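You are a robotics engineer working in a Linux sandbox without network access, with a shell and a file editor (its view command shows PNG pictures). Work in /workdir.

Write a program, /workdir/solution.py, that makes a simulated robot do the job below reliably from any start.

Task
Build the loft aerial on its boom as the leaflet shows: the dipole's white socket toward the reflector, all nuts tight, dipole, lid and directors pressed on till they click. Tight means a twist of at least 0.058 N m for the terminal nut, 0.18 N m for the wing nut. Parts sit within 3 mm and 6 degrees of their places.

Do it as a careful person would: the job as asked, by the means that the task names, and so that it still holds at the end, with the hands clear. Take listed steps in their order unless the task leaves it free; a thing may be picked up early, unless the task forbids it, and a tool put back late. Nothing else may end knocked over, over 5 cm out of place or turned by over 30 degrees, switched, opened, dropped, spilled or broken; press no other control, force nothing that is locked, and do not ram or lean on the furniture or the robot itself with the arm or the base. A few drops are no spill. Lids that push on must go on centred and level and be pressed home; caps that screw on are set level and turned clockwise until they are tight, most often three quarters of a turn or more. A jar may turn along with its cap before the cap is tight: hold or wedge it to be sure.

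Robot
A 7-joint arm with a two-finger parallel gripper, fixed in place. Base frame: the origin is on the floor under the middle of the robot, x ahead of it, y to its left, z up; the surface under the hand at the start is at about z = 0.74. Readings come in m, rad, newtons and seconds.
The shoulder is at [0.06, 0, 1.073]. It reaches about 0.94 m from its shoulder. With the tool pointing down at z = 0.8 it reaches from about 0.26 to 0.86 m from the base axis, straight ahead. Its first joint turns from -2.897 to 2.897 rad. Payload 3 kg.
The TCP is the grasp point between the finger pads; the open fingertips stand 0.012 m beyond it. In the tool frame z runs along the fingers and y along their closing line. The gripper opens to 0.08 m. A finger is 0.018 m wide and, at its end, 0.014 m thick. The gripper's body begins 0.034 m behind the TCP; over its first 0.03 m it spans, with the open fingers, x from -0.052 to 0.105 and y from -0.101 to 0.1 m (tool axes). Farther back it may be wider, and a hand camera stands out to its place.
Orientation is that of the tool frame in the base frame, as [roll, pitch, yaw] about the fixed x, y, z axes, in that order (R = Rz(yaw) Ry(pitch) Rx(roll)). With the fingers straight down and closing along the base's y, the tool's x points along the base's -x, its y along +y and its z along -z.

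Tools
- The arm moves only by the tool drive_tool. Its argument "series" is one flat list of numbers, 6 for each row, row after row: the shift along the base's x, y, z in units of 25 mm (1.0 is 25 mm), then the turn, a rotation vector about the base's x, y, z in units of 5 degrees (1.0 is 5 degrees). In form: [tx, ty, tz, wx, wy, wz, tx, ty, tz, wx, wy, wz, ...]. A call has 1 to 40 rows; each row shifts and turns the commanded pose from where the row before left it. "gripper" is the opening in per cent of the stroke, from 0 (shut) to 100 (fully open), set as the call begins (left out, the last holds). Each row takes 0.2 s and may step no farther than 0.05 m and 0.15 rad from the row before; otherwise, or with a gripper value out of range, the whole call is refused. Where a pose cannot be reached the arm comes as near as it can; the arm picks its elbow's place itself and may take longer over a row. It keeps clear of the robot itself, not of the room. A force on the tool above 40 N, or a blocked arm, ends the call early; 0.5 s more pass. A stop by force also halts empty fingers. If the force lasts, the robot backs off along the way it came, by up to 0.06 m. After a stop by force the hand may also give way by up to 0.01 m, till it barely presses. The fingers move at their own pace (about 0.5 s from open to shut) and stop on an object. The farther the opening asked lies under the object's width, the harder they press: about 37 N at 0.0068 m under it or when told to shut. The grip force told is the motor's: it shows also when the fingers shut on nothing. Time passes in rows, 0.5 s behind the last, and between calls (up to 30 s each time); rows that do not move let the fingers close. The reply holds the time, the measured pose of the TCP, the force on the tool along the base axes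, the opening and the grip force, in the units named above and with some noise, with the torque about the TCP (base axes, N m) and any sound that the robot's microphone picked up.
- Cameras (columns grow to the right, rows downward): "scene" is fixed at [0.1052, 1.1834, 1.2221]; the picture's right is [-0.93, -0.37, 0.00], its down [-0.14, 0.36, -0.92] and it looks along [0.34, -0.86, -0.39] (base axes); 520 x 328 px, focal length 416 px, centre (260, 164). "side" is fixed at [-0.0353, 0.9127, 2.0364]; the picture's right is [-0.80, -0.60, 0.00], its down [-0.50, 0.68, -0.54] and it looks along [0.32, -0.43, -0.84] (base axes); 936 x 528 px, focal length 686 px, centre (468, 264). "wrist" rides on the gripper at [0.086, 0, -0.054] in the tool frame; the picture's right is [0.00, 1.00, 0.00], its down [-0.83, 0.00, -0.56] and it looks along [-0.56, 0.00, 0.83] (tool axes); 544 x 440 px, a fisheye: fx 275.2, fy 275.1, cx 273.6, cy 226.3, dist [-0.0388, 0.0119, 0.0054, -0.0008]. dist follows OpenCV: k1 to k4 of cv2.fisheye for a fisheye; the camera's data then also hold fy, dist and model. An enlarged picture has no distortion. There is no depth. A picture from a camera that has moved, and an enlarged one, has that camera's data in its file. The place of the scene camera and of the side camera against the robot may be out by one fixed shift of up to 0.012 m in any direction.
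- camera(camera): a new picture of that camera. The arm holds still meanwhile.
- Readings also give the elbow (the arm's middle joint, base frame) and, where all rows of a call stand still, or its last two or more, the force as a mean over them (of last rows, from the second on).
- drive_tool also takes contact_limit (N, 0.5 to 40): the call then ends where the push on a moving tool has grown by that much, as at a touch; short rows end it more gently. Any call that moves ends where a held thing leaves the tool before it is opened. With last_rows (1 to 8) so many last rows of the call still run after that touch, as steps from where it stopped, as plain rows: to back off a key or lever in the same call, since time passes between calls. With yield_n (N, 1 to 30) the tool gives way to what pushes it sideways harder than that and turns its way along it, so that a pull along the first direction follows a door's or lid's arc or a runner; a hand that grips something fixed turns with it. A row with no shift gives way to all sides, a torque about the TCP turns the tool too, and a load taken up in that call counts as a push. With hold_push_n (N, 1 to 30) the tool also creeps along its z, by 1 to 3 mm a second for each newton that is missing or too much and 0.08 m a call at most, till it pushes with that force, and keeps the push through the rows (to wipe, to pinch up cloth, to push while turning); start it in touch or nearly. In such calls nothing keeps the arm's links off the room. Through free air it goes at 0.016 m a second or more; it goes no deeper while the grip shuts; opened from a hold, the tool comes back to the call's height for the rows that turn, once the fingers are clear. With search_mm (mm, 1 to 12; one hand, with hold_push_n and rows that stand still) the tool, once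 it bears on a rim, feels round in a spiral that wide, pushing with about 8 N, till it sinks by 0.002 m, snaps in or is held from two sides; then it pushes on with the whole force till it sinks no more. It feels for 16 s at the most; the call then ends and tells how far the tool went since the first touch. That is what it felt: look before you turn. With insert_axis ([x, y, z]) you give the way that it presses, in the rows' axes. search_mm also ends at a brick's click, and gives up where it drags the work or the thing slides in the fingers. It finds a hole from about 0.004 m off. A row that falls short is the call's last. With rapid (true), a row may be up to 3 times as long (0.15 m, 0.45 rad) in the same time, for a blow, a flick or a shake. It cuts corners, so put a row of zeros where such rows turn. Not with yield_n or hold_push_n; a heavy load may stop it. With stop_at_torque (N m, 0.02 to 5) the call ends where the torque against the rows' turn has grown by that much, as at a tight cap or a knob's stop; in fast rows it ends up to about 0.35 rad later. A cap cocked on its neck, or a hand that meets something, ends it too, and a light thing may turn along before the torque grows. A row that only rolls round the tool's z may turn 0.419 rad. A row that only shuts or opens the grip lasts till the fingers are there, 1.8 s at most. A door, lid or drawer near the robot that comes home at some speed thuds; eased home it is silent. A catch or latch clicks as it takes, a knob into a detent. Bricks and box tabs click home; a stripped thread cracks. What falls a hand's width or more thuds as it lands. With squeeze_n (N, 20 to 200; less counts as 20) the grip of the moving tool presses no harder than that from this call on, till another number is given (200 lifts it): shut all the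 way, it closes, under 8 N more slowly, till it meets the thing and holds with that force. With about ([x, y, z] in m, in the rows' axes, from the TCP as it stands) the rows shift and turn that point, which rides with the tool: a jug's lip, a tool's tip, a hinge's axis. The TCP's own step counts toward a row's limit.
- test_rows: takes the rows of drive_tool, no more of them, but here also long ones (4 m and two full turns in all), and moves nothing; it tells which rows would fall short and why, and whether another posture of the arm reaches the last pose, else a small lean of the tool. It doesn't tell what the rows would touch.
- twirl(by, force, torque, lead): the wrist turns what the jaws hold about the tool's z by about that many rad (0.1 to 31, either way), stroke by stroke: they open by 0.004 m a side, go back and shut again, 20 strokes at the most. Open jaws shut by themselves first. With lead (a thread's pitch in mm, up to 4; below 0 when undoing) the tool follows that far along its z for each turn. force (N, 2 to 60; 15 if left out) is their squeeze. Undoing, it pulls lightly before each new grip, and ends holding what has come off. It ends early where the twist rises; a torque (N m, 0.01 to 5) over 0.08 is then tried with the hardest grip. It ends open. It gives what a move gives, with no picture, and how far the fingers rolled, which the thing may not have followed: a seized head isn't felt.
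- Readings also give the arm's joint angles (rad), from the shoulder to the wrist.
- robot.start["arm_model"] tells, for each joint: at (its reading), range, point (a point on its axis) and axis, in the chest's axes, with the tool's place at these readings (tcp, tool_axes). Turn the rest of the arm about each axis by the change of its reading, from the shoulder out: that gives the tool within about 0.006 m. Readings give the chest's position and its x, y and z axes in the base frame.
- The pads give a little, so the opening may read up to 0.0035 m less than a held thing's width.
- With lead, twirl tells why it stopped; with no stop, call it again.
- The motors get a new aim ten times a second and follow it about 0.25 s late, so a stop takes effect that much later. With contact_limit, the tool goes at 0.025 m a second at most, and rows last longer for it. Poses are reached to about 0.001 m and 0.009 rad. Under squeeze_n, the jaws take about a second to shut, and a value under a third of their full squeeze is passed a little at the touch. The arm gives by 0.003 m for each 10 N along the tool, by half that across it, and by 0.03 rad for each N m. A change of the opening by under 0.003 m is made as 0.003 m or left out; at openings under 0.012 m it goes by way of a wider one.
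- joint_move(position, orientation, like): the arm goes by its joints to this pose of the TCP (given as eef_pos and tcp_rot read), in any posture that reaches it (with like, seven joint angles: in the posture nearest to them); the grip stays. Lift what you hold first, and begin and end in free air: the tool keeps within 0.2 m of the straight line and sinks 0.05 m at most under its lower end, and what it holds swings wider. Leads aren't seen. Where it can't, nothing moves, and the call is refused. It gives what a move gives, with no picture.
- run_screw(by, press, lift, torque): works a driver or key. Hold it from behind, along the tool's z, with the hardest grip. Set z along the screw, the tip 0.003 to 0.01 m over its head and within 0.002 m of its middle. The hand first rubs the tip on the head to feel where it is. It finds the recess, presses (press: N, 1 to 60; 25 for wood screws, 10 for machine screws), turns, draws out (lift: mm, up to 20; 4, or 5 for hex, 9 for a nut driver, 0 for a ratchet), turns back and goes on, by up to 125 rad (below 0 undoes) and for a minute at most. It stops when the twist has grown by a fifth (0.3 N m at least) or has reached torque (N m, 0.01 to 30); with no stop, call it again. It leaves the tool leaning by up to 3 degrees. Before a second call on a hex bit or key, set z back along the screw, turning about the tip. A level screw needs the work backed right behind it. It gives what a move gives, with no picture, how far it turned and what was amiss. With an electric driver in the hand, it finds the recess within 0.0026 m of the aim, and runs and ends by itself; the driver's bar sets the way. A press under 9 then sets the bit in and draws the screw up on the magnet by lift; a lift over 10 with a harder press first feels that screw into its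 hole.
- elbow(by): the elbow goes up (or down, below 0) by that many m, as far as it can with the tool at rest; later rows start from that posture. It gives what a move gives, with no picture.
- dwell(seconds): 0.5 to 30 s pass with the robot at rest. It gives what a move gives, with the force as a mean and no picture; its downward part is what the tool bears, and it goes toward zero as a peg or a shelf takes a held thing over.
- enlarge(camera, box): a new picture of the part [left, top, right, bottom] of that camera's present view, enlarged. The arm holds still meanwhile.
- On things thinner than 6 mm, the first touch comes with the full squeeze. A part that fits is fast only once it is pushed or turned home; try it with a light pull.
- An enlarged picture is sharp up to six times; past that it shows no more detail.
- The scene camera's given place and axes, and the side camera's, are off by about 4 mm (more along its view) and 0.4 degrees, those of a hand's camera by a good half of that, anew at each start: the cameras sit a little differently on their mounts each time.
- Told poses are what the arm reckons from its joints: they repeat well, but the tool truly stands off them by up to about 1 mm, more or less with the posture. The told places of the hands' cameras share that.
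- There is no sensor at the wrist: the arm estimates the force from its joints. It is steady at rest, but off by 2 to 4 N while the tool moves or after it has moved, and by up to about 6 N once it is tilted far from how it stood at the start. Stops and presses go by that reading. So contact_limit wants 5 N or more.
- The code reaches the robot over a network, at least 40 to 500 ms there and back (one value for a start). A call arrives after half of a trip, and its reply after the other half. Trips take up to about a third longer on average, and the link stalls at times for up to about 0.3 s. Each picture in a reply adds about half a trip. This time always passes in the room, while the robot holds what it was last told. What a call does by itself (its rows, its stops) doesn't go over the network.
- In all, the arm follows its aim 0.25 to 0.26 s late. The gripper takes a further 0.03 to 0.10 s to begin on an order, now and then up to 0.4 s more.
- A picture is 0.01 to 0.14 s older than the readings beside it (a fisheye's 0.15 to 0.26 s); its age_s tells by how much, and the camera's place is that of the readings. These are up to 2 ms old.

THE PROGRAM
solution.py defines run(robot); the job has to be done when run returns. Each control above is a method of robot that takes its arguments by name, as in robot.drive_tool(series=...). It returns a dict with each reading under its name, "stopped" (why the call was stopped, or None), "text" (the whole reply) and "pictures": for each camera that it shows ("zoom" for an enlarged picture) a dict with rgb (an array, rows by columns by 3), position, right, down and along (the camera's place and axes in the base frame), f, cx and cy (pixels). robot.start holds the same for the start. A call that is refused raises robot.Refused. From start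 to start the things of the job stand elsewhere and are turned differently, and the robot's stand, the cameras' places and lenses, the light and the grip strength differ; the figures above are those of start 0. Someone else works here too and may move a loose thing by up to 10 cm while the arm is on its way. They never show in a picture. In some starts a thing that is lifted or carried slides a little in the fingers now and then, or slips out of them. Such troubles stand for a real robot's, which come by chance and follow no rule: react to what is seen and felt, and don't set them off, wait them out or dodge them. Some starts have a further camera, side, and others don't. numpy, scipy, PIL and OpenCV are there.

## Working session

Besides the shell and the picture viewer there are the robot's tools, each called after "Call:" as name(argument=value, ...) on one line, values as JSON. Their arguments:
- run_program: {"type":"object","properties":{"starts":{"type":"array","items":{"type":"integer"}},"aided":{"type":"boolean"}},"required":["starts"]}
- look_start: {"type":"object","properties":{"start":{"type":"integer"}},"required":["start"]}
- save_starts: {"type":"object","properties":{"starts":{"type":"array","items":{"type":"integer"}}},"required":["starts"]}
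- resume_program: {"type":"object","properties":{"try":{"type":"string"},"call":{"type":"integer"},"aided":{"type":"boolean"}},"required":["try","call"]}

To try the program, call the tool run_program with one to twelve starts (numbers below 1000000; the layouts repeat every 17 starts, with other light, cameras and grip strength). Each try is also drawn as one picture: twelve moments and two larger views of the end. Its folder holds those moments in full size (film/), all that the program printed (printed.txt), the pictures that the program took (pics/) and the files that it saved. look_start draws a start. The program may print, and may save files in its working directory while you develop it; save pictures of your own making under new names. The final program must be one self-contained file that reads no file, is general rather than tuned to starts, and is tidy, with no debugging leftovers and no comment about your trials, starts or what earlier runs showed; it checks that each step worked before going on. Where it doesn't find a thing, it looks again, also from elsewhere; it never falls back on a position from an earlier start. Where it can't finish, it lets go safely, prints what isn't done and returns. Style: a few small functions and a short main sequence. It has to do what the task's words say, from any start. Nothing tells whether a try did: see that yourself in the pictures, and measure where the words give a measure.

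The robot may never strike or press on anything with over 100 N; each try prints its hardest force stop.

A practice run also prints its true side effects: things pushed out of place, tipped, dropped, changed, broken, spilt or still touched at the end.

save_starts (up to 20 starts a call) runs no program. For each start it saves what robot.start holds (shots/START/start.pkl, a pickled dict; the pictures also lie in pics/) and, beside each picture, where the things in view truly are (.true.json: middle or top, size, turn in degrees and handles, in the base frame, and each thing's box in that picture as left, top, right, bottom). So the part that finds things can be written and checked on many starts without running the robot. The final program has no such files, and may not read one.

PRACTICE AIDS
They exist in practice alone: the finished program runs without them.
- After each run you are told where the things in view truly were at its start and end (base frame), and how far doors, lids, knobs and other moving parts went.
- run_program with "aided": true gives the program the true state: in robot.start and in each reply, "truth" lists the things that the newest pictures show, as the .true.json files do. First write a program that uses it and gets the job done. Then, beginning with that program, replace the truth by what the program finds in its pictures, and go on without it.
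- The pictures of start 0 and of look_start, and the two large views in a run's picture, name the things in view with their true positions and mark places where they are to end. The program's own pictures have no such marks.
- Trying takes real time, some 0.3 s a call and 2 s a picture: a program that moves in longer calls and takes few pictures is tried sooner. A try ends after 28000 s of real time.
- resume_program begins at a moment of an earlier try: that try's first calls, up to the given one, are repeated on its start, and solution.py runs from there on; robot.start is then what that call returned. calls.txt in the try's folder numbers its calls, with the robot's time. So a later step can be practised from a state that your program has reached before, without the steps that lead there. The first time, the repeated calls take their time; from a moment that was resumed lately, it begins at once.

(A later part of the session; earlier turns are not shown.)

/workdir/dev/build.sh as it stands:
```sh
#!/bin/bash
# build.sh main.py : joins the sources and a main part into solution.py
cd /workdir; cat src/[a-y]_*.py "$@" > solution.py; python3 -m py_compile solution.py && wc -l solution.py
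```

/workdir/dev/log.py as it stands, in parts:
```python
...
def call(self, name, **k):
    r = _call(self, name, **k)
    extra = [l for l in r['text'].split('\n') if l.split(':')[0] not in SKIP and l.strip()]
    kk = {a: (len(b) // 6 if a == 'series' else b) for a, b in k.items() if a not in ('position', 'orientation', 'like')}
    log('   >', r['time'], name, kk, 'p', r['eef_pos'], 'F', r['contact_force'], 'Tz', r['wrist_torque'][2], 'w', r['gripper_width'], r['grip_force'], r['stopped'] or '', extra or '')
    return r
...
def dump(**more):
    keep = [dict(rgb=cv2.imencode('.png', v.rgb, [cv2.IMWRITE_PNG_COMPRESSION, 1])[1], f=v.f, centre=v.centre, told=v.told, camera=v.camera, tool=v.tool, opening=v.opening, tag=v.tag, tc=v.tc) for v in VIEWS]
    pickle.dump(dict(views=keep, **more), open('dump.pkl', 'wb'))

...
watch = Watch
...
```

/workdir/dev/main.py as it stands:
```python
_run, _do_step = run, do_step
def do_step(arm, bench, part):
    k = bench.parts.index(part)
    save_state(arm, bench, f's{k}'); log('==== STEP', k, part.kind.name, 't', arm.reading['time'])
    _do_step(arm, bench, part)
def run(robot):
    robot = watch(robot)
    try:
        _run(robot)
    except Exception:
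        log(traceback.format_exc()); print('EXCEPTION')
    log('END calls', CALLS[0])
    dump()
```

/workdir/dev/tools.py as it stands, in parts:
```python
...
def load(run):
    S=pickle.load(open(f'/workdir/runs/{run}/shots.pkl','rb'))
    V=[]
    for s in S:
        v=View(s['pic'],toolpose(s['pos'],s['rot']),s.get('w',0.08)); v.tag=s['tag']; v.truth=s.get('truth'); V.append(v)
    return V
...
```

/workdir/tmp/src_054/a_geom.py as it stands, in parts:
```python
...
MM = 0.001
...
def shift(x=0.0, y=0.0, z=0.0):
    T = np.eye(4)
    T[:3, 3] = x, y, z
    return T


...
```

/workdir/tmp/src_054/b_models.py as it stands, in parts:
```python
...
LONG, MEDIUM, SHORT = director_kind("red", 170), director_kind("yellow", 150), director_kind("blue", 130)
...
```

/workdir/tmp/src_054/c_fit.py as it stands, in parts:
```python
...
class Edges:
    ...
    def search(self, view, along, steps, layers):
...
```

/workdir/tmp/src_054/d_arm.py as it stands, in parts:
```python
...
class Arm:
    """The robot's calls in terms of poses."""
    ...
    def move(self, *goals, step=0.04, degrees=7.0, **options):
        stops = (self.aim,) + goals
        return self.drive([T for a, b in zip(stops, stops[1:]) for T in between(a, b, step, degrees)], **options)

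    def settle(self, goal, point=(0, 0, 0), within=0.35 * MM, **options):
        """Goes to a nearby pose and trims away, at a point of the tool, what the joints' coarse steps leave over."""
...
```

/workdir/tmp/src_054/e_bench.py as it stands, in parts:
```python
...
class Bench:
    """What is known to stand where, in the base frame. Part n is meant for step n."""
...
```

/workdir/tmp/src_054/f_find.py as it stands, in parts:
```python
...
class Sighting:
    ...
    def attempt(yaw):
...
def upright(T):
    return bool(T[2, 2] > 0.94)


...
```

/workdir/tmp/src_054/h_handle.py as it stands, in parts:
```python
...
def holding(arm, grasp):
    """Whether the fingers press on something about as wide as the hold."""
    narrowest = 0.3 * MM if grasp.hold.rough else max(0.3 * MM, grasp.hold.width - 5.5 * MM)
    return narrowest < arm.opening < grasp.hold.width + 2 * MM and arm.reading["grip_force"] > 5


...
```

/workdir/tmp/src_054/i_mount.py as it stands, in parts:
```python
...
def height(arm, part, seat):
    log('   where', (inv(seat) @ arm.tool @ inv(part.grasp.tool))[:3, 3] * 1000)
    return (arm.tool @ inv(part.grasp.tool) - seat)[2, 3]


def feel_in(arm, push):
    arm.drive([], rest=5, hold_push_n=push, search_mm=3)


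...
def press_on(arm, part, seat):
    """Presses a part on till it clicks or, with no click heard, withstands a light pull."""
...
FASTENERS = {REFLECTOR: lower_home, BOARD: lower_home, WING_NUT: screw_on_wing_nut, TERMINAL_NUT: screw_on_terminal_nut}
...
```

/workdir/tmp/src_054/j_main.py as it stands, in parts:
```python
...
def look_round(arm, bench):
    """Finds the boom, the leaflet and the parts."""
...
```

View /workdir/tmp/m.png

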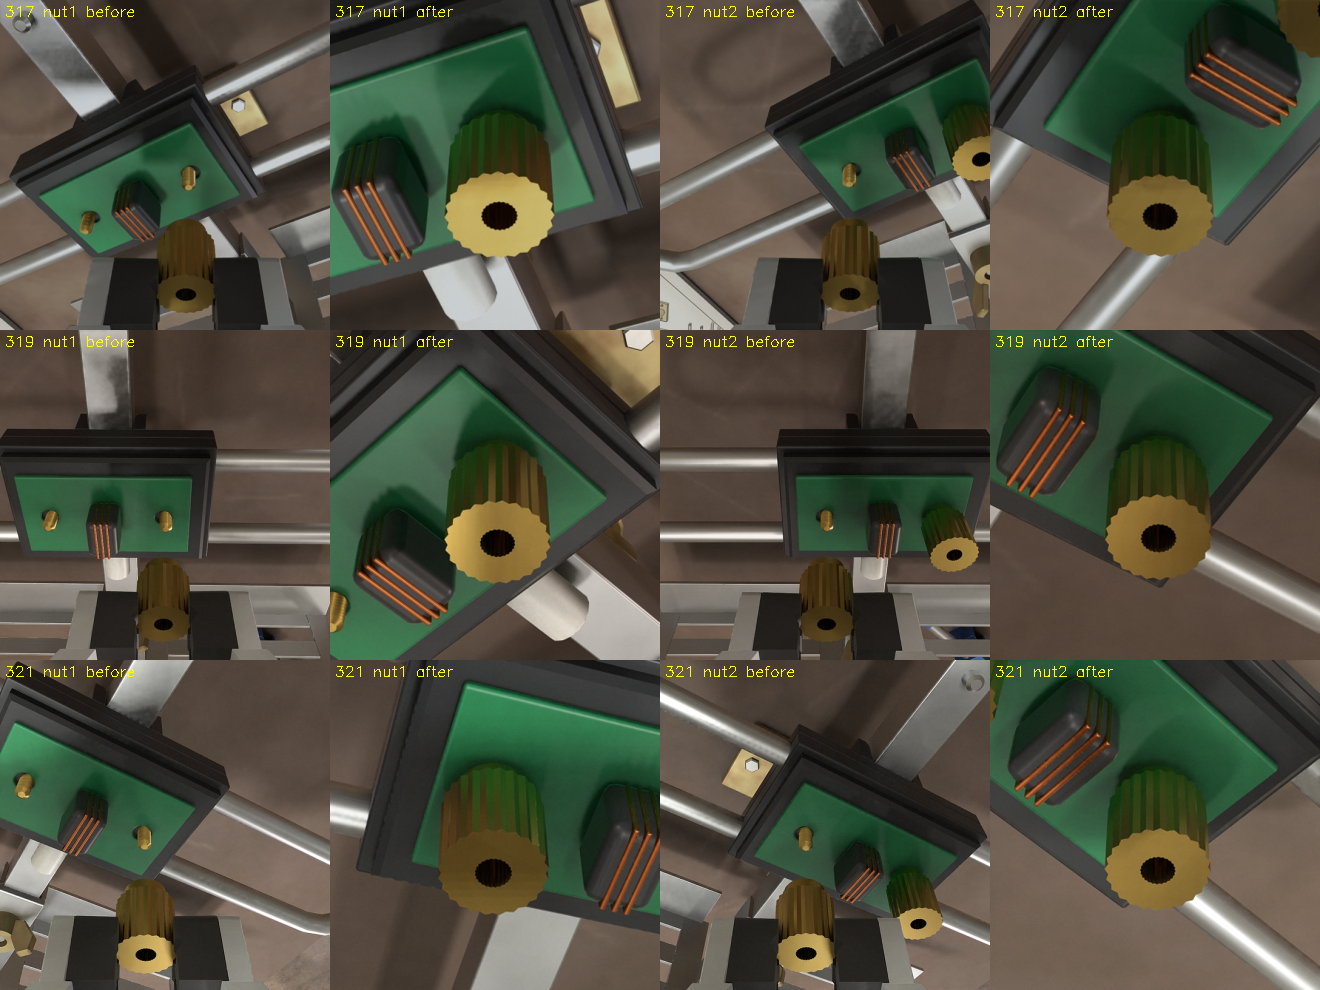

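```bash
cd /workdir && python - <<'EOF'
import glob,os,json,numpy as np
d='/workdir/runs/054_start311'
calls=[l.split() for l in open(d+'/calls.txt') if l[0].isdigit()]
en=[int(c[0]) for c in calls if 'enlarge' in c]
fs=sorted(glob.glob(d+'/pics/*_zoom.png'),key=lambda f:int(os.path.basename(f).split('_')[0]))
for n,f in list(zip(en,fs))[-14:]:
    J=json.load(open(f.replace('.png','.json'))); p,a=np.array(J['position']),np.array(J['along'])
    print(n,p.round(3),(p+a*(0.83-p[2])/a[2]).round(3))
EOF
tail -75 runs/054_start311/calls.txt | awk '{printf "%s:%s:%s  ",$1,$2,substr($4,1,5)}'
```

```text
842 [0.36  0.325 0.921] [0.404 0.369 0.83 ]
855 [0.361 0.325 0.931] [0.411 0.374 0.83 ]
859 [0.368 0.304 0.984] [0.389 0.322 0.83 ]
864 [0.371 0.294 0.903] [0.364 0.317 0.83 ]
881 [0.564 0.195 0.988] [0.578 0.22  0.83 ]
886 [0.504 0.256 0.866] [0.521 0.239 0.83 ]
897 [0.396 0.29  0.932] [0.444 0.338 0.83 ]
909 [0.396 0.289 0.943] [0.452 0.345 0.83 ]
913 [0.622 0.414 0.984] [0.597 0.423 0.83 ]
919 [0.726 0.362 0.799] [0.797 0.327 0.83 ]
939 [0.633 0.321 0.988] [0.637 0.293 0.83 ]
945 [0.715 0.297 0.855] [0.699 0.302 0.83 ]
956 [0.432 0.253 0.923] [0.476 0.298 0.83 ]
969 [0.432 0.254 0.934] [0.482 0.302 0.83 ]
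896:2016.1:dwell  897:2016.1:enlar  898:2017.7:drive  899:2018.5:drive  900:2019.3:drive  901:2020.1:drive  902:2020.9:drive  903:2021.7:drive  904:2028.0:drive  905:2029.2:drive  906:2030.8:drive  907:2033.2:drive  908:2034.3:dwell  909:2034.3:enlar  910:2041.7:drive  911:2042.5:drive  912:2043.6:dwell  913:2043.7:enlar  914:2045.7:drive  915:2049.5:drive  916:2050.7:joint  917:2052.0:drive  918:2053.1:dwell  919:2053.2:enlar  920:2055.4:drive  921:2056.2:drive  922:2057.0:drive  923:2057.8:drive  924:2058.5:drive  925:2060.1:drive  926:2062.4:drive  927:2063.2:drive  928:2071.8:drive  929:2077.0:drive  930:2078.2:joint  931:2081.9:drive  932:2084.0:drive  933:2085.0:drive  934:2086.6:drive  935:2088.9:drive  936:2091.6:drive  937:2092.4:drive  938:2093.5:dwell  939:2093.5:enlar  940:2095.3:drive  941:2103.5:drive  942:2105.1:joint  943:2105.9:drive  944:2106.9:dwell  945:2107.0:enlar  946:2109.1:drive  947:2109.9:drive  948:2110.6:drive  949:2112.2:drive  950:2114.5:drive  951:2115.3:drive  952:2120.7:drive  953:2122.1:joint  954:2122.9:drive  955:2123.9:dwell  956:2124.0:enlar  957:2125.6:drive  958:2126.3:drive  959:2127.1:drive  960:2127.9:drive  961:2128.7:drive  962:2129.5:drive  963:2130.2:drive  964:2131.0:drive  965:2139.4:drive  966:2140.9:drive  967:2143.3:drive  968:2144.4:dwell  969:2144.5:enlar  970:2149.6:drive  
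```

```bash
cd /workdir && cmp solution.py tmp/final_054.py && cat > solution.py <<'EOF'
def run(robot):
    print("AT RESUME:", robot.start["text"])
    for k in range(6):
        r = robot.drive_tool(series=[0, 0, 0.04, 0, 0, 0] * 2 + [0] * 18)
        print("PULL", k, r["eef_pos"], r["contact_force"], r["gripper_width"], r["stopped"], "heard" in r["text"] and r["text"][r["text"].index("heard"):][:80])
EOF
```

```text
(no output)
```

Call:
resume_program(try="054_start311", call=904)

```text
start 311: the program ran to its end; ended at 1900 s after 6 calls; force stops 2, the hardest at 40 N; side effects: ae director6 is still touched; picture: runs/055_start311/film.png
truly, at the start (base frame, m): matching board middle [0.33, 0.56, 0.747], turned -15.0 degrees; reflector screen middle [-0.025, 0.671, 0.785], turned 47.0 degrees; long director middle [0.571, 0.116, 0.75], turned 55.0 degrees; long director middle [0.746, 0.324, 0.75], turned 178.0 degrees; medium director middle [0.485, 0.066, 0.754], turned 51.0 degrees; medium director middle [0.621, 0.247, 0.754], turned 29.0 degrees; short director middle [0.468, 0.24, 0.75], turned -44.0 degrees; short director middle [0.622, 0.413, 0.75], turned -26.0 degrees; short director middle [0.367, 0.304, 0.75], turned -74.0 degrees; folded dipole middle [0.173, 0.778, 0.758], turned -61.0 degrees; terminal nut middle [0.258, 0.338, 0.747], turned 103.0 degrees; terminal nut middle [0.372, 0.464, 0.747], turned -131.0 degrees; junction lid middle [0.315, 0.424, 0.755], turned -125.0 degrees; wing nut middle [0.108, 0.539, 0.747], turned 69.0 degrees; aerial leaflet middle [0.505, 0.674, 0.873], turned -45.0 degrees
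truly, at the end (base frame, m): matching board middle [0.237, 0.571, 0.843], turned 135.0 degrees; reflector screen middle [0.169, 0.636, 0.825], turned -45.0 degrees; long director middle [0.279, 0.527, 0.823], turned -45.0 degrees; long director middle [0.693, 0.138, 0.757], turned -18.0 degrees; medium director middle [0.385, 0.421, 0.823], turned 135.0 degrees; medium director middle [0.35, 0.456, 0.823], turned -45.0 degrees; short director middle [0.421, 0.386, 0.823], turned -45.0 degrees; short director middle [0.622, 0.413, 0.75], turned -26.0 degrees; short director middle [0.456, 0.35, 0.834], turned 135.0 degrees; folded dipole middle [0.232, 0.574, 0.826], turned -45.0 degrees; terminal nut middle [0.258, 0.338, 0.747], turned 103.0 degrees; terminal nut middle [0.223, 0.556, 0.847], turned 157.0 degrees; junction lid middle [0.722, 0.185, 0.755], turned 54.0 degrees; wing nut middle [0.18, 0.626, 0.832], turned 88.0 degrees; aerial leaflet middle [0.505, 0.674, 0.873], turned -45.0 degrees
AT RESUME: time: 1890.3
eef_pos: [0.4571, 0.3516, 0.8438]
tcp_rot: [-3.131, -0.019, -2.351]
contact_force: [2.0, 1.7, 3.2]
mean force: [1.52, 1.28, 9.28]
wrist_torque: [-0.09, 0.18, -0.02]
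gripper_width: 0.019
grip_force: 29.1
joint angles: [0.78, 0.339, -0.052, 2.279, 0.01, 0.543, -0.068]
elbow: [0.1932, 0.126, 1.3439]
joints allow a turn about the tool's z of: [2.793, -4.189]
the tool went since the first touch: [0.0003, 0.0006, -0.0012]
chest position: [-0.0002, 0.0001, 1.0729]
chest axes: [[1.0, 0.0, 0.0], [0.0, 1.0, 0.0001], [0.0, -0.0001, 1.0]]
heard: snap
stops so far: 2, the hardest at 40 N
stopped in row 5: it sank and bears again, or is held from two sides; the commanded pose is now the measured one
PULL 0 [0.4571, 0.3516, 0.8438] [1.9, 1.9, -3.8] 0.019 None False
PULL 1 [0.4571, 0.3516, 0.8438] [1.6, 1.9, -10.0] 0.019 None False
PULL 2 [0.4578, 0.3518, 0.8517] [-1.3, -1.4, -1.1] 0.019 None heard: pop
stops so far: 2, the hardest at 40 N
PULL 3 [0.4576, 0.3518, 0.8529] [-1.5, -2.0, -1.7] 0.019 None False
PULL 4 [0.4577, 0.3521, 0.8535] [-1.0, 1.4, -0.4] 0.019 None False
PULL 5 [0.4578, 0.3519, 0.8554] [1.0, 1.6, 0.8] 0.019 None False
```

```bash
cd /workdir && cp tmp/final_054.py solution.py; sed -n 1,200p dev/log.py | grep -n -A22 "def watch" | cut -c1-220; grep -h -m1 -B3 -A6 "hold_push_n.: 25\|push_n=25\|push_n': 25" runs/053_start308/log.txt | cut -c1-260
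```

```text
   > 1102.5 drive_tool {'series': 1, 'contact_limit': 8} p [0.2372, 0.5682, 0.8445] F [0.0, -1.2, -0.4] Tz 0.09 w 0.0696 43.9  
   > 1103.5 drive_tool {'series': 1, 'contact_limit': 8} p [0.2372, 0.5683, 0.8445] F [-0.1, -1.1, -0.4] Tz 0.09 w 0.0696 43.3  
   > 1104.6 drive_tool {'series': 1, 'contact_limit': 8} p [0.2373, 0.5694, 0.8443] F [-0.1, -0.8, -0.3] Tz -0.02 w 0.0696 44.2  
   > 1111.8 drive_tool {'series': 5, 'hold_push_n': 25, 'search_mm': 3} p [0.2364, 0.5699, 0.8321] F [0.2, -1.4, 0.1] Tz 0.01 w 0.0696 43.2 stopped in row 5: it sank and bears again, or is held from two sides; the commanded pose is now the measured one ['the t
   where [-1.39, 0.2891, 2.4879]
   > 1114.5 drive_tool {'series': 9, 'contact_limit': 8} p [0.2359, 0.5703, 0.8397] F [-0.3, -1.8, -3.0] Tz -0.03 w 0.0696 44.3  
   > 1120.5 drive_tool {'series': 5, 'hold_push_n': 30, 'search_mm': 3} p [0.2363, 0.5695, 0.8306] F [0.6, -2.3, -0.4] Tz 0.25 w 0.0696 44.4 stopped in row 5: it sank and bears again, or is held from two sides; the commanded pose is now the measured one ['the 
   where [-1.1778, -0.1191, 0.9874]
   > 1122.4 drive_tool {'series': 4, 'gripper': 97.5} p [0.2362, 0.5696, 0.8306] F [-0.2, -2.3, -0.5] Tz 0.23 w 0.0776 0.1  
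   > 1125.0 drive_tool {'series': 5, 'contact_limit': 12} p [0.2363, 0.5696, 0.8756] F [0.0, -0.6, -1.1] Tz 0.14 w 0.0776 0.0  
```

```bash
cd /workdir && cat > dev/presses.py <<'EOF'
import glob,re,sys,collections
rows=[]
for f in sorted(glob.glob('/workdir/runs/*/log.txt')):
    L=open(f).read().split('\n'); kind=''
    for i,l in enumerate(L):
        if l.startswith('MOUNT'): kind=l.split()[1]
        m=re.search(r"'hold_push_n': (25|30), 'search_mm'",l)
        if m and i+2<len(L) and 'where' in L[i+1]:
            left=float(L[i+1].split(',')[-1].strip(' ]'))
            snap='snap' in l or 'click' in l
            nxt=L[i+2]; pull="'contact_limit': 8" in nxt
            seat=next((x for x in L[i:i+14] if x.startswith('seated')),'')
            rows.append((f.split('/')[-2],kind,m[1],snap,left,pull,l,nxt,seat))
print(len(rows),'presses',collections.Counter((r[1],r[3]) for r in rows))
for r in rows:
    if not r[3]:
        F=lambda s:re.search(r'F \[[^\]]*\]',s)[0].split(',')[-1][:-1]
        z=lambda s:float(re.search(r' p \[([^\]]*)\]',s)[1].split(',')[-1])
        went=re.search(r'first touch: \[[^\]]*\]',r[6])
        print(r[0],r[1],r[2],'left %.1f'%r[4],'F',F(r[6]),went and went[0].split(',')[-1],'| pull' if r[5] else '| -', r[5] and ('dz %.1f'%(1000*(z(r[7])-z(r[6]))),F(r[7]),'STOP' if 'stopped' in r[7] else 'free', 'snap' in r[7], 'pop' in r[7]), r[8][-75:] if r[5] and 'stopped' in r[7] else '')
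EOF
python dev/presses.py | cut -c1-230 | tail -50
```

```text
562 presses Counter({('blue', True): 153, ('red', True): 111, ('yellow', True): 105, ('dipole', True): 84, ('lid', True): 67, ('dipole', False): 16, ('blue', False): 12, ('yellow', False): 7, ('red', False): 7})
027_start210 blue 25 left 1.6 F  2.8  -0.001] | - False 
029_start214 dipole 25 left 6.3 F  -1.8  -0.0049] | - False 
029_start219 blue 25 left 2.9 F  1.0  0.0004] | - False 
029_start219 blue 30 left 1.7 F  1.7  -0.0007] | pull ('dz 0.9', ' 3.5', 'STOP', False, False) 25, -0.3079, -1.5699] [true d [-0.8, -1.1, -1.2] tilt 0 yaw -92.0 vs -90.0]
029_start220 yellow 25 left 4.3 F  2.2  -0.0088] | - False 
029_start220 yellow 30 left 4.1 F  14.8  -0.0001] | - False 
029_start220 blue 25 left 6.8 F  -0.3  -0.0066] | - False 
029_start220 blue 25 left 2.9 F  0.5  0.0004] | - False 
033_start211 yellow 25 left 1.3 F  0.8  -0.005] | pull ('dz 1.4', ' -0.1', 'STOP', False, False) 1118, -0.1412, 0.3804] [true d [1.1, -0.4, -1.2] tilt 0 yaw 135.0 vs -45.0]
033_start214 blue 25 left 1.3 F  -1.5  -0.001] | pull ('dz 1.3', ' -1.1', 'STOP', False, False) 574, -0.0571, -1.0783] [true d [2.0, -0.1, -1.2] tilt 0 yaw -46.0 vs -45.1]
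034_start225 red 25 left 4.3 F  1.5  -0.002] | - False 
034_start233 blue 25 left 1.2 F  -0.7  -0.0011] | pull ('dz 1.2', ' -0.1', 'STOP', False, False) 0.1589, 0.0818, 0.1133] [true d [0.1, 1.1, -1.3] tilt 0 yaw -45.0 vs -44.9]
037_start241 red 25 left 6.5 F  -0.6 None | - False 
037_start241 red 30 left 1.7 F  1.8  -0.0049] | pull ('dz 1.3', ' 0.5', 'STOP', False, False) 22, -0.1398, -0.0367] [true d [-0.3, -0.2, -1.3] tilt 0 yaw 135.0 vs -45.0]
037_start241 yellow 25 left 1.7 F  10.6  -0.0009] | pull ('dz 0.0', ' 1.3', 'STOP', True, False) 0.3003, 0.0232, 1.4299] [true d [0.4, 0.1, -0.3] tilt 0 yaw -43.0 vs -45.0]
037_start243 blue 25 left 1.6 F  1.0  -0.0009] | pull ('dz 1.2', ' 1.1', 'STOP', False, False) 4229, -0.0445, -0.1595] [true d [1.4, 0.4, -1.2] tilt 0 yaw 135.0 vs -45.0]
037_start251 dipole 25 left 6.2 F  3.1  -0.0072] | - False 
037_start252 dipole 25 left 5.7 F  2.9  -0.0071] | - False 
038_start253 dipole 25 left 2.5 F  0.5  0.0001] | pull ('dz 7.3', ' 0.4', 'free', False, False) 
039_start259 blue 25 left 6.5 F  -0.8  -0.0072] | - False 
039_start260 dipole 25 left 1.6 F  5.5  -0.0047] | pull ('dz 6.8', ' -0.4', 'free', False, False) 
039_start260 dipole 30 left 1.5 F  2.5  -0.0002] | pull ('dz 6.1', ' -1.3', 'free', False, False) 
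039_start260 dipole 30 left 1.3 F  0.7  0.0003] | pull ('dz 7.1', ' -2.2', 'free', False, False) 
039_start262 yellow 25 left 1.9 F  2.4  -0.0034] | pull ('dz 1.3', ' 1.3', 'STOP', False, False) .115, -0.0693, -0.1457] [true d [1.1, 0.7, -1.3] tilt 0 yaw 135.0 vs -44.9]
039_start270 dipole 25 left 2.7 F  0.7  0.0001] | - False 
040_start274 blue 25 left 0.9 F  -1.2  -0.0013] | pull ('dz 1.4', ' -0.2', 'STOP', False, False) 2336, -0.1515, 0.2446] [true d [0.9, -0.4, -1.3] tilt 0 yaw 135.0 vs -45.1]
040_start276 dipole 25 left 2.9 F  3.4  0.0001] | - False 
040_start276 red 25 left 6.5 F  1.4  -0.007] | - False 
040_start276 red 30 left 6.8 F  2.8  -0.0001] | - False 
040_start276 red 30 left 6.4 F  2.9  0.0] | - False 
040_start276 yellow 25 left 1.6 F  1.2  -0.0011] | pull ('dz 1.4', ' 1.8', 'STOP', False, False) .1418, -0.0315, 0.4453] [true d [1.5, 0.1, -1.2] tilt 0 yaw 135.0 vs -45.0]
040_start279 blue 25 left 1.0 F  0.1  -0.0012] | pull ('dz 1.5', ' 0.1', 'STOP', False, False) 0921, 0.3353, -0.0956] [true d [-0.7, 1.3, -1.2] tilt 0 yaw 135.0 vs -44.9]
040_start281 dipole 25 left 5.9 F  -0.2  -0.007] | - False 
040_start282 dipole 25 left 6.0 F  4.3  -0.0001] | - False 
040_start282 dipole 30 left 5.8 F  -0.2  -0.0001] | - False 
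040_start282 red 25 left 6.5 F  1.5  0.0] | - False 
040_start283 yellow 25 left 2.5 F  8.1  0.0001] | - False 
040_start283 blue 25 left 2.0 F  1.8  -0.0008] | pull ('dz 1.3', ' 1.1', 'STOP', False, False) 1363, -0.0437, -0.1089] [true d [1.2, -0.6, -1.2] tilt 0 yaw 90.0 vs -89.9]
046_start282 dipole 25 left 2.3 F  0.6  0.0001] | pull ('dz 7.7', ' -1.9', 'free', False, False) 
046_start297 dipole 25 left 2.6 F  2.9  0.0] | - False 
049_start277 dipole 25 left 2.5 F  -1.6  0.0001] | - False 
053_start308 dipole 25 left 2.5 F  0.1  0.0001] | pull ('dz 7.6', ' -3.0', 'free', False, False) 
```

```bash
cd /workdir && cat dev/p_lash.py | cut -c1-220; grep -l "LASH\|lash" runs/*/solution.py | head; for r in $(grep -l "def .*lash\|LASH" runs/*/solution.py | xargs -n1 dirname); do echo $r; head -c 2500 $r/printed.txt; done; grep -n -B6 -A5 -m1 "left 1.2xx" /dev/null; grep -n "hold_push_n': 25" runs/034_start233/log.txt | grep -v snap | cut -c1-60
```

```text
def run(robot):
    arm = Arm(robot); bench = Bench(find_boom(arm)); calibrate(arm, bench)
    print('boom', bench.boom[:3, 3].round(4), heading(bench.boom[:3, 0]), 'corr', (arm.correction[:3, 3] * 1000).round(2), rotvec(arm.correction).round(4))
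    arm.grip(0.013)
    for x, yaw in ((0, 0), (0.29, 90)):
        goal = pointing_down(apply(bench.boom, (x, 0, 0.043)), heading(bench.boom[:3, 0]) + 180 + yaw)
        posture = arm.kinematics.postures(goal[None])[0][0]
        travel(arm, Room(bench.table, bench.things()), goal, posture)
        for name, d in (('first', None), ('again', None), ('+y', 5 * Y), ('-y', -5 * Y), ('+y', 5 * Y), ('+x', 5 * X), ('-x', -5 * X), ('up', -14 * Z), ('+Y', 40 * Y), ('-Y', -40 * Y)):
            if d is not None:
                arm.move(goal @ shift(*d * MM)); arm.move(goal)
            view = arm.look([apply(bench.boom, (x + 0.055 * s, 0, 0)) for s in SIDES], 0.02)
            values, share = fit(lambda at: [(view, BOOM, shift(*at) @ bench.boom, view.hand())], (MM, MM, 0.8 * MM), (1.5, 0.8, 0.4, 0.2))
            fv, fs = fit(lambda at: [(view, FINGER, view.tool @ shift(*at) @ inv(view.tool) @ T, []) for _, T in view.fingers()], (MM, MM, 0.8 * MM), (1.5, 0.8, 0.4, 0.2))
            print(x, name, 'seat', (values @ goal[:3, :3] * 1000).round(2), round(share, 2), 'fingers', (fv * 1000).round(2), round(fs, 2), 'tool err', ((inv(goal) @ view.tool)[:3, 3] * 1000).round(2), rotvec(inv(goal) @
    withdraw(arm)
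1121:   > 1995.1 drive_tool {'series': 5, 'hold_push_n': 25,dirname: missing operand
Try 'dirname --help' for more information.
```

```bash
cd /workdir && cat >> dev/presses.py <<'EOF'
import numpy as np
print('---- clicked')
for kind in ('dipole','lid','red','yellow','blue'):
    sel=[r for r in rows if r[1]==kind and r[3] and 'true d' in r[8]]
    left=np.array([r[4] for r in sel]); tz=np.array([float(re.search(r'true d \[([^\]]*)\]',r[8])[1].split(',')[-1]) for r in sel])
    went=np.array([float(m[0].split(',')[-1][:-1])*1000 for r in sel if (m:=re.search(r'first touch: \[[^\]]*\]',r[6]))])
    print(kind,len(sel),'left',np.percentile(left,[0,10,50,90,100]).round(1),'true',np.percentile(-tz,[0,10,50,90,97,100]).round(1),'went',np.percentile(went,[0,10,50,90,100]).round(1))
EOF
python dev/presses.py | sed -n '/---- clicked/,$p'
```

```text
---- clicked
dipole 84 left [0.6 0.9 1.3 1.7 2.1] true [-0.6 -0.5 -0.4 -0.3 -0.2 -0.2] went [-11.9  -4.8  -2.4  -1.   -0.8]
lid 67 left [0.7 1.1 1.4 1.8 2.1] true [-0.6 -0.5 -0.4 -0.2 -0.2 -0.2] went [-3.9 -3.3 -1.  -0.9 -0.7]
red 111 left [-1.3  1.2  1.6  1.8  2.3] true [0.1 0.2 0.2 0.4 0.5 0.5] went [-12.4  -4.9  -3.8  -1.   -0.7]
yellow 105 left [0.7 1.2 1.6 2.  4.1] true [0.1 0.2 0.2 0.4 0.5 0.5] went [-12.   -4.3  -1.1  -1.   -0.8]
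blue 153 left [0.6 1.  1.4 1.7 3.7] true [0.1 0.2 0.2 0.4 0.5 0.5] went [-12.1  -4.1  -1.1  -1.    0.1]
```

```bash
cd /workdir && show(){ n=$(grep -n "hold_push_n': 25" runs/$1/log.txt | grep -v snap | sed -n ${2:-1}p | cut -d: -f1); sed -n "$((n-1)),$((n+4))p" runs/$1/log.txt | sed -E 's/the commanded pose is now the measured one//' | cut -c1-330; echo; }; show 034_start233; show 040_start274; show 040_start279; show 037_start241 2; echo CLICKED; grep -B1 -A1 "hold_push_n': 25" runs/040_start279/log.txt | sed -E 's/the commanded pose is now the measured one//' | cut -c1-330 | sed -n 9,20p
```

```text
   > 1987.7 drive_tool {'series': 1, 'contact_limit': 8} p [0.5639, 0.1744, 0.8459] F [1.9, -0.2, 0.3] Tz 0.07 w 0.0194 32.7  
   > 1995.1 drive_tool {'series': 5, 'hold_push_n': 25, 'search_mm': 3} p [0.5631, 0.1747, 0.8326] F [0.3, 1.2, -0.7] Tz 0.06 w 0.0194 33.1 stopped in row 5: it sank and bears again, or is held from two sides;  ['the tool went since the first touch: [-0.0006, 0.0, -0.0011]', 'stopped in row 5: it sank and bears again, or is held
   where [-0.0625, -0.0615, 1.2376]
   > 1996.2 drive_tool {'series': 9, 'contact_limit': 8} p [0.5631, 0.1744, 0.8338] F [2.0, 1.2, -0.1] Tz 0.07 w 0.0194 32.8 stopped in row 3: the force on the tool changed by as much as was asked; the commanded pose now lies on the row's line, as far along as the tool got ["stopped in row 3: the force on the tool changed by as 
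   > 1997.6 drive_tool {'series': 4, 'gripper': 30.0} p [0.563, 0.1744, 0.8339] F [1.8, 0.8, -0.1] Tz 0.06 w 0.0245 0.1  
   > 2000.0 drive_tool {'series': 5, 'contact_limit': 12} p [0.563, 0.1747, 0.878] F [0.9, 0.1, -0.8] Tz -0.07 w 0.0245 0.0  

   > 1974.5 drive_tool {'series': 1, 'contact_limit': 8} p [0.4562, 0.3497, 0.8578] F [0.7, 1.0, 0.7] Tz -0.06 w 0.0187 38.2  
   > 1981.1 drive_tool {'series': 5, 'hold_push_n': 25, 'search_mm': 3} p [0.4558, 0.3493, 0.8435] F [0.0, 2.3, -1.2] Tz -0.07 w 0.0187 37.7 stopped in row 5: it sank and bears again, or is held from two sides;  ['the tool went since the first touch: [-0.0003, -0.0006, -0.0013]', 'stopped in row 5: it sank and bears again, or is
   where [0.1184, 0.0286, 0.9151]
   > 1982.2 drive_tool {'series': 9, 'contact_limit': 8} p [0.4559, 0.3495, 0.8449] F [0.5, 2.8, -0.2] Tz -0.04 w 0.0187 37.8 stopped in row 3: the force on the tool changed by as much as was asked; the commanded pose now lies on the row's line, as far along as the tool got ["stopped in row 3: the force on the tool changed by as
   > 1983.8 drive_tool {'series': 4, 'gripper': 40.0} p [0.4559, 0.3495, 0.845] F [0.5, 2.8, -0.6] Tz -0.04 w 0.0318 0.1  
   > 1986.2 drive_tool {'series': 5, 'contact_limit': 12} p [0.4558, 0.3497, 0.8893] F [0.8, 1.0, -1.6] Tz -0.18 w 0.0318 0.1  

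   > 2277.9 drive_tool {'series': 1, 'contact_limit': 8} p [0.5981, 0.1389, 0.8467] F [0.3, 0.7, 0.6] Tz -0.1 w 0.0194 41.1  ['stops so far: 3, the hardest at 43 N']
   > 2284.2 drive_tool {'series': 5, 'hold_push_n': 25, 'search_mm': 3} p [0.5979, 0.1391, 0.8329] F [0.5, 1.0, 0.1] Tz -0.05 w 0.0194 41.3 stopped in row 5: it sank and bears again, or is held from two sides;  ['the tool went since the first touch: [-0.0005, 0.0001, -0.0012]', 'stops so far: 3, the hardest at 43 N', 'stopped in
   where [-0.2406, -0.2043, 0.9619]
   > 2285.4 drive_tool {'series': 9, 'contact_limit': 8} p [0.5981, 0.1387, 0.8344] F [-0.5, 0.2, 0.1] Tz -0.21 w 0.0194 41.1 stopped in row 3: the force on the tool changed by as much as was asked; the commanded pose now lies on the row's line, as far along as the tool got ['stops so far: 3, the hardest at 43 N', "stopped in ro
   > 2287.0 drive_tool {'series': 4, 'gripper': 40.0} p [0.5981, 0.1388, 0.8343] F [-0.3, 0.3, 0.2] Tz -0.2 w 0.0323 0.1  ['stops so far: 3, the hardest at 43 N']
   > 2289.4 drive_tool {'series': 5, 'contact_limit': 12} p [0.598, 0.139, 0.8783] F [0.4, 0.5, -0.6] Tz -0.25 w 0.0323 0.0  ['stops so far: 3, the hardest at 43 N']

   > 1843.3 drive_tool {'series': 1, 'contact_limit': 8} p [0.3851, 0.3502, 0.846] F [0.2, 0.1, -1.1] Tz 0.18 w 0.019 45.2  ['stops so far: 1, the hardest at 40 N']
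   > 1861.2 drive_tool {'series': 5, 'hold_push_n': 25, 'search_mm': 3} p [0.3856, 0.3506, 0.8327] F [-6.1, -1.8, 10.6] Tz 0.16 w 0.019 45.0  ['the tool went since the first touch: [-0.0001, -0.0004, -0.0009]', 'stops so far: 1, the hardest at 40 N']
   where [-0.1292, 0.0034, 1.6913]
   > 1862.3 drive_tool {'series': 9, 'contact_limit': 8} p [0.3856, 0.3505, 0.8327] F [-1.6, 0.8, 1.3] Tz 0.23 w 0.019 44.7 stopped in row 2: the force on the tool changed by as much as was asked; the commanded pose now lies on the row's line, as far along as the tool got ['heard: snap', 'stops so far: 1, the hardest at 40 N', "
   > 1863.9 drive_tool {'series': 4, 'gripper': 30.0} p [0.3876, 0.3502, 0.8328] F [-0.3, 0.7, -0.2] Tz 0.28 w 0.0241 0.2  ['stops so far: 1, the hardest at 40 N']
   > 1866.3 drive_tool {'series': 5, 'contact_limit': 12} p [0.3875, 0.3494, 0.8776] F [0.3, 0.2, -1.4] Tz 0.1 w 0.0241 0.0  ['stops so far: 1, the hardest at 40 N']

CLICKED
   > 1736.2 drive_tool {'series': 1, 'contact_limit': 8} p [0.4213, 0.316, 0.8562] F [0.8, 0.6, 1.1] Tz -0.1 w 0.0187 40.6  ['stops so far: 3, the hardest at 43 N']
   > 1743.0 drive_tool {'series': 5, 'hold_push_n': 25, 'search_mm': 3} p [0.4209, 0.3146, 0.8432] F [-0.2, 1.4, 1.2] Tz -0.08 w 0.0187 40.6 stopped in row 5: it sank and bears again, or is held from two sides;  ['the tool went since the first touch: [-0.0001, -0.0007, -0.001]', 'heard: snap', 'stops so far: 3, the hardest at 43
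   where [-0.1507, 1.0066, 1.7185]
--
   > 1876.0 drive_tool {'series': 1, 'contact_limit': 8} p [0.4566, 0.2798, 0.8461] F [0.6, -0.7, 0.8] Tz -0.01 w 0.0194 41.0  ['stops so far: 3, the hardest at 43 N']
   > 1882.3 drive_tool {'series': 5, 'hold_push_n': 25, 'search_mm': 3} p [0.4562, 0.2797, 0.8328] F [1.1, -0.4, 0.8] Tz -0.13 w 0.0194 41.0 stopped in row 5: it sank and bears again, or is held from two sides;  ['the tool went since the first touch: [-0.0005, -0.0001, -0.001]', 'heard: snap', 'stops so far: 3, the hardest at 43
   where [0.0184, 0.4314, 1.5667]
--
   > 2017.3 drive_tool {'series': 1, 'contact_limit': 8} p [0.4929, 0.2462, 0.8575] F [0.6, -0.5, 0.5] Tz -0.09 w 0.0187 41.2  ['stops so far: 3, the hardest at 43 N']
   > 2021.5 drive_tool {'series': 5, 'hold_push_n': 25, 'search_mm': 3} p [0.4922, 0.2451, 0.8435] F [2.2, -1.0, 0.4] Tz -0.07 w 0.0187 40.9 stopped in row 5: it sank and bears again, or is held from two sides;  ['the tool went since the first touch: [-0.0001, -0.0007, -0.0039]', 'heard: snap', 'stops so far: 3, the hardest at 4
   where [0.2725, -0.9092, 1.12]
--
```

```bash
cd /workdir && cat dev/log.py | cut -c1-200 | head -60; cat > dev/p_click.py <<'EOF'
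def heard(arm):
    m = re.search(r"heard: (.*)", arm.reading["text"]); return m[1] if m else '-'
def mean_force(arm):
    return float(re.search(r"mean force: \[[^,]*,[^,]*, ([^\]]*)\]", arm.reading["text"])[1])
def profile(arm, z0, n=9):
    out = []
    for k in range(n):
        arm.robot_aim = arm.aim
        r = arm.call("drive_tool", series=[0, 0, 0.028, 0, 0, 0] + [0] * 18)
        out.append(f"{(arm.tool[2, 3] - z0) * 1000:.1f}/{mean_force(arm):.0f}{'' if heard(arm) == '-' else heard(arm)}")
    return ' '.join(out)
def run(robot):
    robot = watch(robot)
    arm, bench = Arm(robot), Bench()
    look_round(arm, bench)
    rng = np.random.default_rng(1)
    def cycles(arm, part, seat):
        above = shift(z=0.012) @ seat @ part.grasp.tool
        for n in range(CYCLES):
            arm.move(shift(z=0.012 - height(arm, part, seat)) @ arm.aim, step=0.002)
            if not holding(arm, part.grasp): print('LOST'); return
            arm.settle(shift(*rng.normal(0, 0.3 * MM, 2)) @ above, contact_limit=8)
            t = arm.reading['time']; feel_in(arm, 25); z0 = arm.tool[2, 3]
            went = re.search(r"first touch: (.*)", arm.reading["text"]); h = heard(arm)
            line = f"{n} {h} {arm.reading['time'] - t:.1f}s left {height(arm, part, seat) * 1000:.1f} went {went and went[1]} F {arm.reading['contact_force']}"
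            if h == '-':
                arm.call('dwell', seconds=1); line += f" | NOSNAP dwell {heard(arm)}"
                if n % 2: feel_in(arm, 30); line += f" again {heard(arm)} dz {(arm.tool[2, 3] - z0) * 1000:.1f}"
                line += ' | ' + profile(arm, z0)
            elif n % 12 == 0:
                free = arm.move(shift(z=0.008) @ arm.aim, step=0.001, contact_limit=8)
                line += f" | pull free={free} dz {(arm.tool[2, 3] - z0) * 1000:.1f} {heard(arm)} {(arm.reading['stopped'] or '')[:16]} | " + profile(arm, z0)
            elif n % 12 == 6:
                line += ' | ' + profile(arm, z0)
            print(line)
        arm.move(shift(z=0.012 - height(arm, part, seat)) @ arm.aim, step=0.002)
        press_on(arm, part, seat)
    for kind in (LONG, MEDIUM, SHORT): FASTENERS[kind] = cycles
    for part in [p for p in bench.parts[7:] if upright(p.pose)][:2]:
        print('PART', part.kind.name)
        for _ in range(4):
            if not part.mounted: attempt(advance, arm, bench, part)
    dump()
CYCLES = 40
EOF
bash dev/build.sh dev/log.py dev/p_click.py
```

```text
import pickle, time, traceback
LOG = open('log.txt', 'w')
VIEWS = []
def log(*a):
    print(*[np.round(np.asarray(x, float), 4).tolist() if isinstance(x, (np.ndarray, np.floating)) else (round(x, 4) if isinstance(x, float) else x) for x in a], file=LOG, flush=True)
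class Kept:
    def __init__(s, v): s.__dict__.update({k: getattr(v, k) for k in ('rgb', 'f', 'centre', 'told', 'camera', 'tool', 'opening', 'tag', 'tc')})
_picture = Arm.picture
def picture(self, box):
    v = _picture(self, box); v.told = v.tool @ self.told_mount; v.joints = self.joints; v.tag = ''; v.tc = self.table_colour; VIEWS.append(Kept(v)); return v
Arm.picture = picture
_call = Arm.call
SKIP = ('time','eef_pos','tcp_rot','contact_force','wrist_torque','gripper_width','grip_force','joint angles','elbow','chest position','chest axes',"joints allow a turn about the tool's z of",'truth',
NCALL = [0]
def call(self, name, **k):
    r = _call(self, name, **k)
    extra = [l for l in r['text'].split('\n') if l.split(':')[0] not in SKIP and l.strip()]
    kk = {a: (len(b) // 6 if a == 'series' else b) for a, b in k.items() if a not in ('position', 'orientation', 'like')}
    log('   >', r['time'], name, kk, 'p', r['eef_pos'], 'F', r['contact_force'], 'Tz', r['wrist_torque'][2], 'w', r['gripper_width'], r['grip_force'], r['stopped'] or '', extra or '')
    return r
Arm.call = call
def dump(**more):
    keep = [dict(rgb=cv2.imencode('.png', v.rgb, [cv2.IMWRITE_PNG_COMPRESSION, 1])[1], f=v.f, centre=v.centre, told=v.told, camera=v.camera, tool=v.tool, opening=v.opening, tag=v.tag, tc=v.tc) for v i
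    pickle.dump(dict(views=keep, **more), open('dump.pkl', 'wb'))

TRUTH = {}
LAST = []
CALLS = [0]
class Watch:
    def __init__(s, robot): s.robot = robot
    def __getattr__(s, k):
        f = getattr(s.robot, k)
        if not callable(f) or isinstance(f, type): return f
        def g(**a):
            r = f(**a); CALLS[0] += 1
            if r.get('time', 0) > 4500: raise RuntimeError('practice time is up')
            if k == 'enlarge':
                LAST[:] = r.get('truth') or []
                for x in LAST: TRUTH[(x['name'], tuple(x['centre']))] = x
            return r
        return g
watch = Watch
NAMES = {'red director': 'long director', 'yellow director': 'medium director', 'blue director': 'short director', 'lid': 'junction lid', 'dipole': 'folded dipole', 'reflector': 'reflector screen'}
def check(kind, T):
    c = apply(T, kind.middle); xs = [x for x in LAST if x['name'] == NAMES.get(kind.name, kind.name)]
    if not xs: return ''
    x = min(xs, key=lambda x: np.linalg.norm(c - x['centre']))
    return f"[true d {((c - x['centre']) * 1000).round(1).tolist()} tilt {x['tilt']} yaw {x['yaw']} vs {heading(np.cross(T[:3, 1], Z)) if kind not in (WING_NUT, TERMINAL_NUT) else heading(T[:3, 0]):.1
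def save_state(arm, bench, name):
    pickle.dump(dict(boom=bench.boom, leaflet=bench.leaflet, parts=[(p.pose, p.mounted) for p in bench.parts], kin=arm.kinematics.__dict__, lens={k: v for k, v in arm.lens.items()},
                     told_mount=arm.told_mount, correction=arm.correction, tc=arm.table_colour, calls=CALLS[0]), open(f'state_{name}.pkl', 'wb'))
    log('STATE', name, 'calls', CALLS[0], 'views', len(VIEWS))
def load_state(robot, path):
    S = pickle.load(open(path, 'rb')); arm = Arm.__new__(Arm); arm.robot, arm.reading = robot, robot.start
    arm.kinematics = Kinematics.__new__(Kinematics); arm.kinematics.__dict__.update(S['kin'])
    arm.aim, arm.lens, arm.told_mount, arm.correction, arm.table_colour = arm.tool, S['lens'], S['told_mount'], S['correction'], S['tc']
    arm.snaps = 0
    bench = Bench(S['boom']); bench.leaflet = S['leaflet']; CALLS[0] = S['calls']
    for p, (T, m) in zip(bench.parts, S['parts']): p.pose, p.mounted = T, m
2259 solution.py
```

Call:
run_program(starts=[311], aided=true)

```text
start 311: the program ran to its end; ended at 1244 s after 692 calls; force stops 2, the hardest at 40 N; side effects: none; picture: runs/056_start311/film.png
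truly, at the start (base frame, m): matching board middle [0.33, 0.56, 0.747], turned -15.0 degrees; reflector screen middle [-0.025, 0.671, 0.785], turned 47.0 degrees; long director middle [0.571, 0.116, 0.75], turned 55.0 degrees; long director middle [0.746, 0.324, 0.75], turned 178.0 degrees; medium director middle [0.485, 0.066, 0.754], turned 51.0 degrees; medium director middle [0.621, 0.247, 0.754], turned 29.0 degrees; short director middle [0.468, 0.24, 0.75], turned -44.0 degrees; short director middle [0.622, 0.413, 0.75], turned -26.0 degrees; short director middle [0.367, 0.304, 0.75], turned -74.0 degrees; folded dipole middle [0.173, 0.778, 0.758], turned -61.0 degrees; terminal nut middle [0.258, 0.338, 0.747], turned 103.0 degrees; terminal nut middle [0.372, 0.464, 0.747], turned -131.0 degrees; junction lid middle [0.315, 0.424, 0.755], turned -125.0 degrees; wing nut middle [0.108, 0.539, 0.747], turned 69.0 degrees; aerial leaflet middle [0.505, 0.674, 0.873], turned -45.0 degrees
truly, at the end (base frame, m): matching board middle [0.33, 0.56, 0.747], turned -15.0 degrees; reflector screen middle [-0.025, 0.671, 0.785], turned 47.0 degrees; long director middle [0.571, 0.116, 0.75], turned 55.0 degrees; long director middle [0.746, 0.324, 0.75], turned 178.0 degrees; medium director middle [0.385, 0.421, 0.823], turned 135.0 degrees; medium director middle [0.35, 0.456, 0.823], turned -45.0 degrees; short director middle [0.468, 0.24, 0.75], turned -44.0 degrees; short director middle [0.622, 0.413, 0.75], turned -26.0 degrees; short director middle [0.367, 0.304, 0.75], turned -74.0 degrees; folded dipole middle [0.173, 0.778, 0.758], turned -61.0 degrees; terminal nut middle [0.258, 0.338, 0.747], turned 103.0 degrees; terminal nut middle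 [0.372, 0.464, 0.747], turned -131.0 degrees; junction lid middle [0.315, 0.424, 0.755], turned -125.0 degrees; wing nut middle [0.108, 0.539, 0.747], turned 69.0 degrees; aerial leaflet middle [0.505, 0.674, 0.873], turned -45.0 degrees
.0006, -0.0011] F [-0.3, 1.5, 1.6]
16 snap 8.0s left -1.4 went [0.0001, 0.0007, -0.0012] F [0.6, 1.4, 3.0]
17 snap 8.1s left -1.3 went [0.0002, 0.0008, -0.0011] F [0.8, -0.6, 3.3]
18 snap 8.6s left -1.3 went [0.0006, 0.0004, -0.0011] F [0.2, 1.9, 3.9] | 0.0/3 0.0/0 0.0/-3 0.0/-3 0.1/-6 0.1/-9 0.1/-10 0.1/-13 8.0/-1pop
19 snap 3.6s left -1.4 went [0.0016, 0.0007, -0.012] F [1.6, 1.7, 2.0]
20 snap 7.6s left -1.4 went [-0.0002, 0.0009, -0.0011] F [2.1, 1.8, 1.7]
21 snap 8.4s left -1.5 went [0.0003, 0.0007, -0.0011] F [0.5, 0.6, 2.7]
22 snap 4.7s left -1.5 went [-0.0007, 0.0013, -0.0048] F [0.5, 3.5, 2.9]
23 snap 9.0s left -1.0 went [0.001, 0.0005, -0.0014] F [-0.9, 1.4, -0.3]
24 snap 8.5s left -1.2 went [0.0007, 0.0004, -0.0015] F [0.3, 0.5, 2.1] | pull free=False dz 0.0 - stopped in row 6 | 0.0/-2 0.0/-2 0.0/-4 0.0/-7 0.0/-7 0.0/-10 0.0/-13 0.1/-16 0.1/-16
25 snap 3.4s left -1.3 went [0.0014, 0.0017, -0.012] F [0.5, 2.3, 1.6]
26 snap 8.1s left -1.5 went [0.0, 0.0007, -0.0011] F [0.9, 3.0, 0.3]
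27 snap 3.3s left -1.4 went [0.0001, 0.0005, -0.004] F [0.6, 3.0, 2.2]
28 - 3.7s left 3.3 went [0.0003, 0.003, -0.007] F [0.8, 1.0, 1.8] | NOSNAP dwell - | 1.0/0 1.0/-0 2.1/-0 2.9/-1 2.9/-1 3.7/-1 4.9/-1 5.8/-1 5.8/-1
29 snap 3.3s left -1.5 went [0.0013, 0.0023, -0.0118] F [0.7, 1.7, 3.1]
30 snap 3.6s left -1.7 went [0.0021, 0.0008, -0.0118] F [1.3, 1.8, 2.3] | 0.0/2 0.0/-1 0.1/-4 0.1/-5 0.1/-7 0.1/-11 0.1/-11 0.1/-14 0.1/-17
31 snap 3.4s left -1.4 went [0.0002, 0.001, -0.0121] F [1.9, 3.2, 2.8]
32 snap 3.2s left -1.3 went [0.0012, 0.0014, -0.0119] F [2.7, 2.3, 2.8]
33 - 4.1s left 3.3 went [-0.0008, 0.0029, -0.0071] F [2.8, 0.8, 4.2] | NOSNAP dwell - again snap dz -4.7 | -4.7/1 -4.6/-2 -4.6/-5 -4.6/-6 -4.6/-8 -4.6/-12 -4.6/-12 -4.6/-15 3.4/2pop
34 snap 3.3s left -1.4 went [0.0014, 0.0022, -0.012] F [0.8, 3.0, 1.5]
35 snap 3.3s left -1.5 went [0.0, 0.0007, -0.0041] F [0.4, 2.6, 1.5]
36 snap 3.3s left -1.3 went [0.0002, 0.0005, -0.0038] F [1.9, 2.5, 1.9] | pull free=False dz 0.0 - stopped in row 5 | 0.0/-2 0.0/-3 0.0/-6 0.0/-9 0.0/-12 0.0/-12 0.0/-15 7.9/-3pop 7.9/-1
37 - 3.3s left 3.6 went [0.0026, -0.0003, -0.0072] F [1.3, 0.8, 2.2] | NOSNAP dwell - again - dz -5.3 | -5.2/1 -3.7/0 -2.8/0 -2.8/0 -2.0/0 -1.0/0 -0.1/1 -0.1/1 0.9/0
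38 snap 3.7s left -1.3 went [0.0013, 0.0016, -0.0118] F [2.0, 2.8, 0.6]
39 - 1.0s left 10.5 went None F [-0.3, 3.0, -2.4] | NOSNAP dwell - again snap dz -12.0 | -12.0/1 -12.0/-2 -12.0/-5 -12.0/-5 -12.0/-8 -12.0/-11 -12.0/-12 -12.0/-15 -12.0/-18
```

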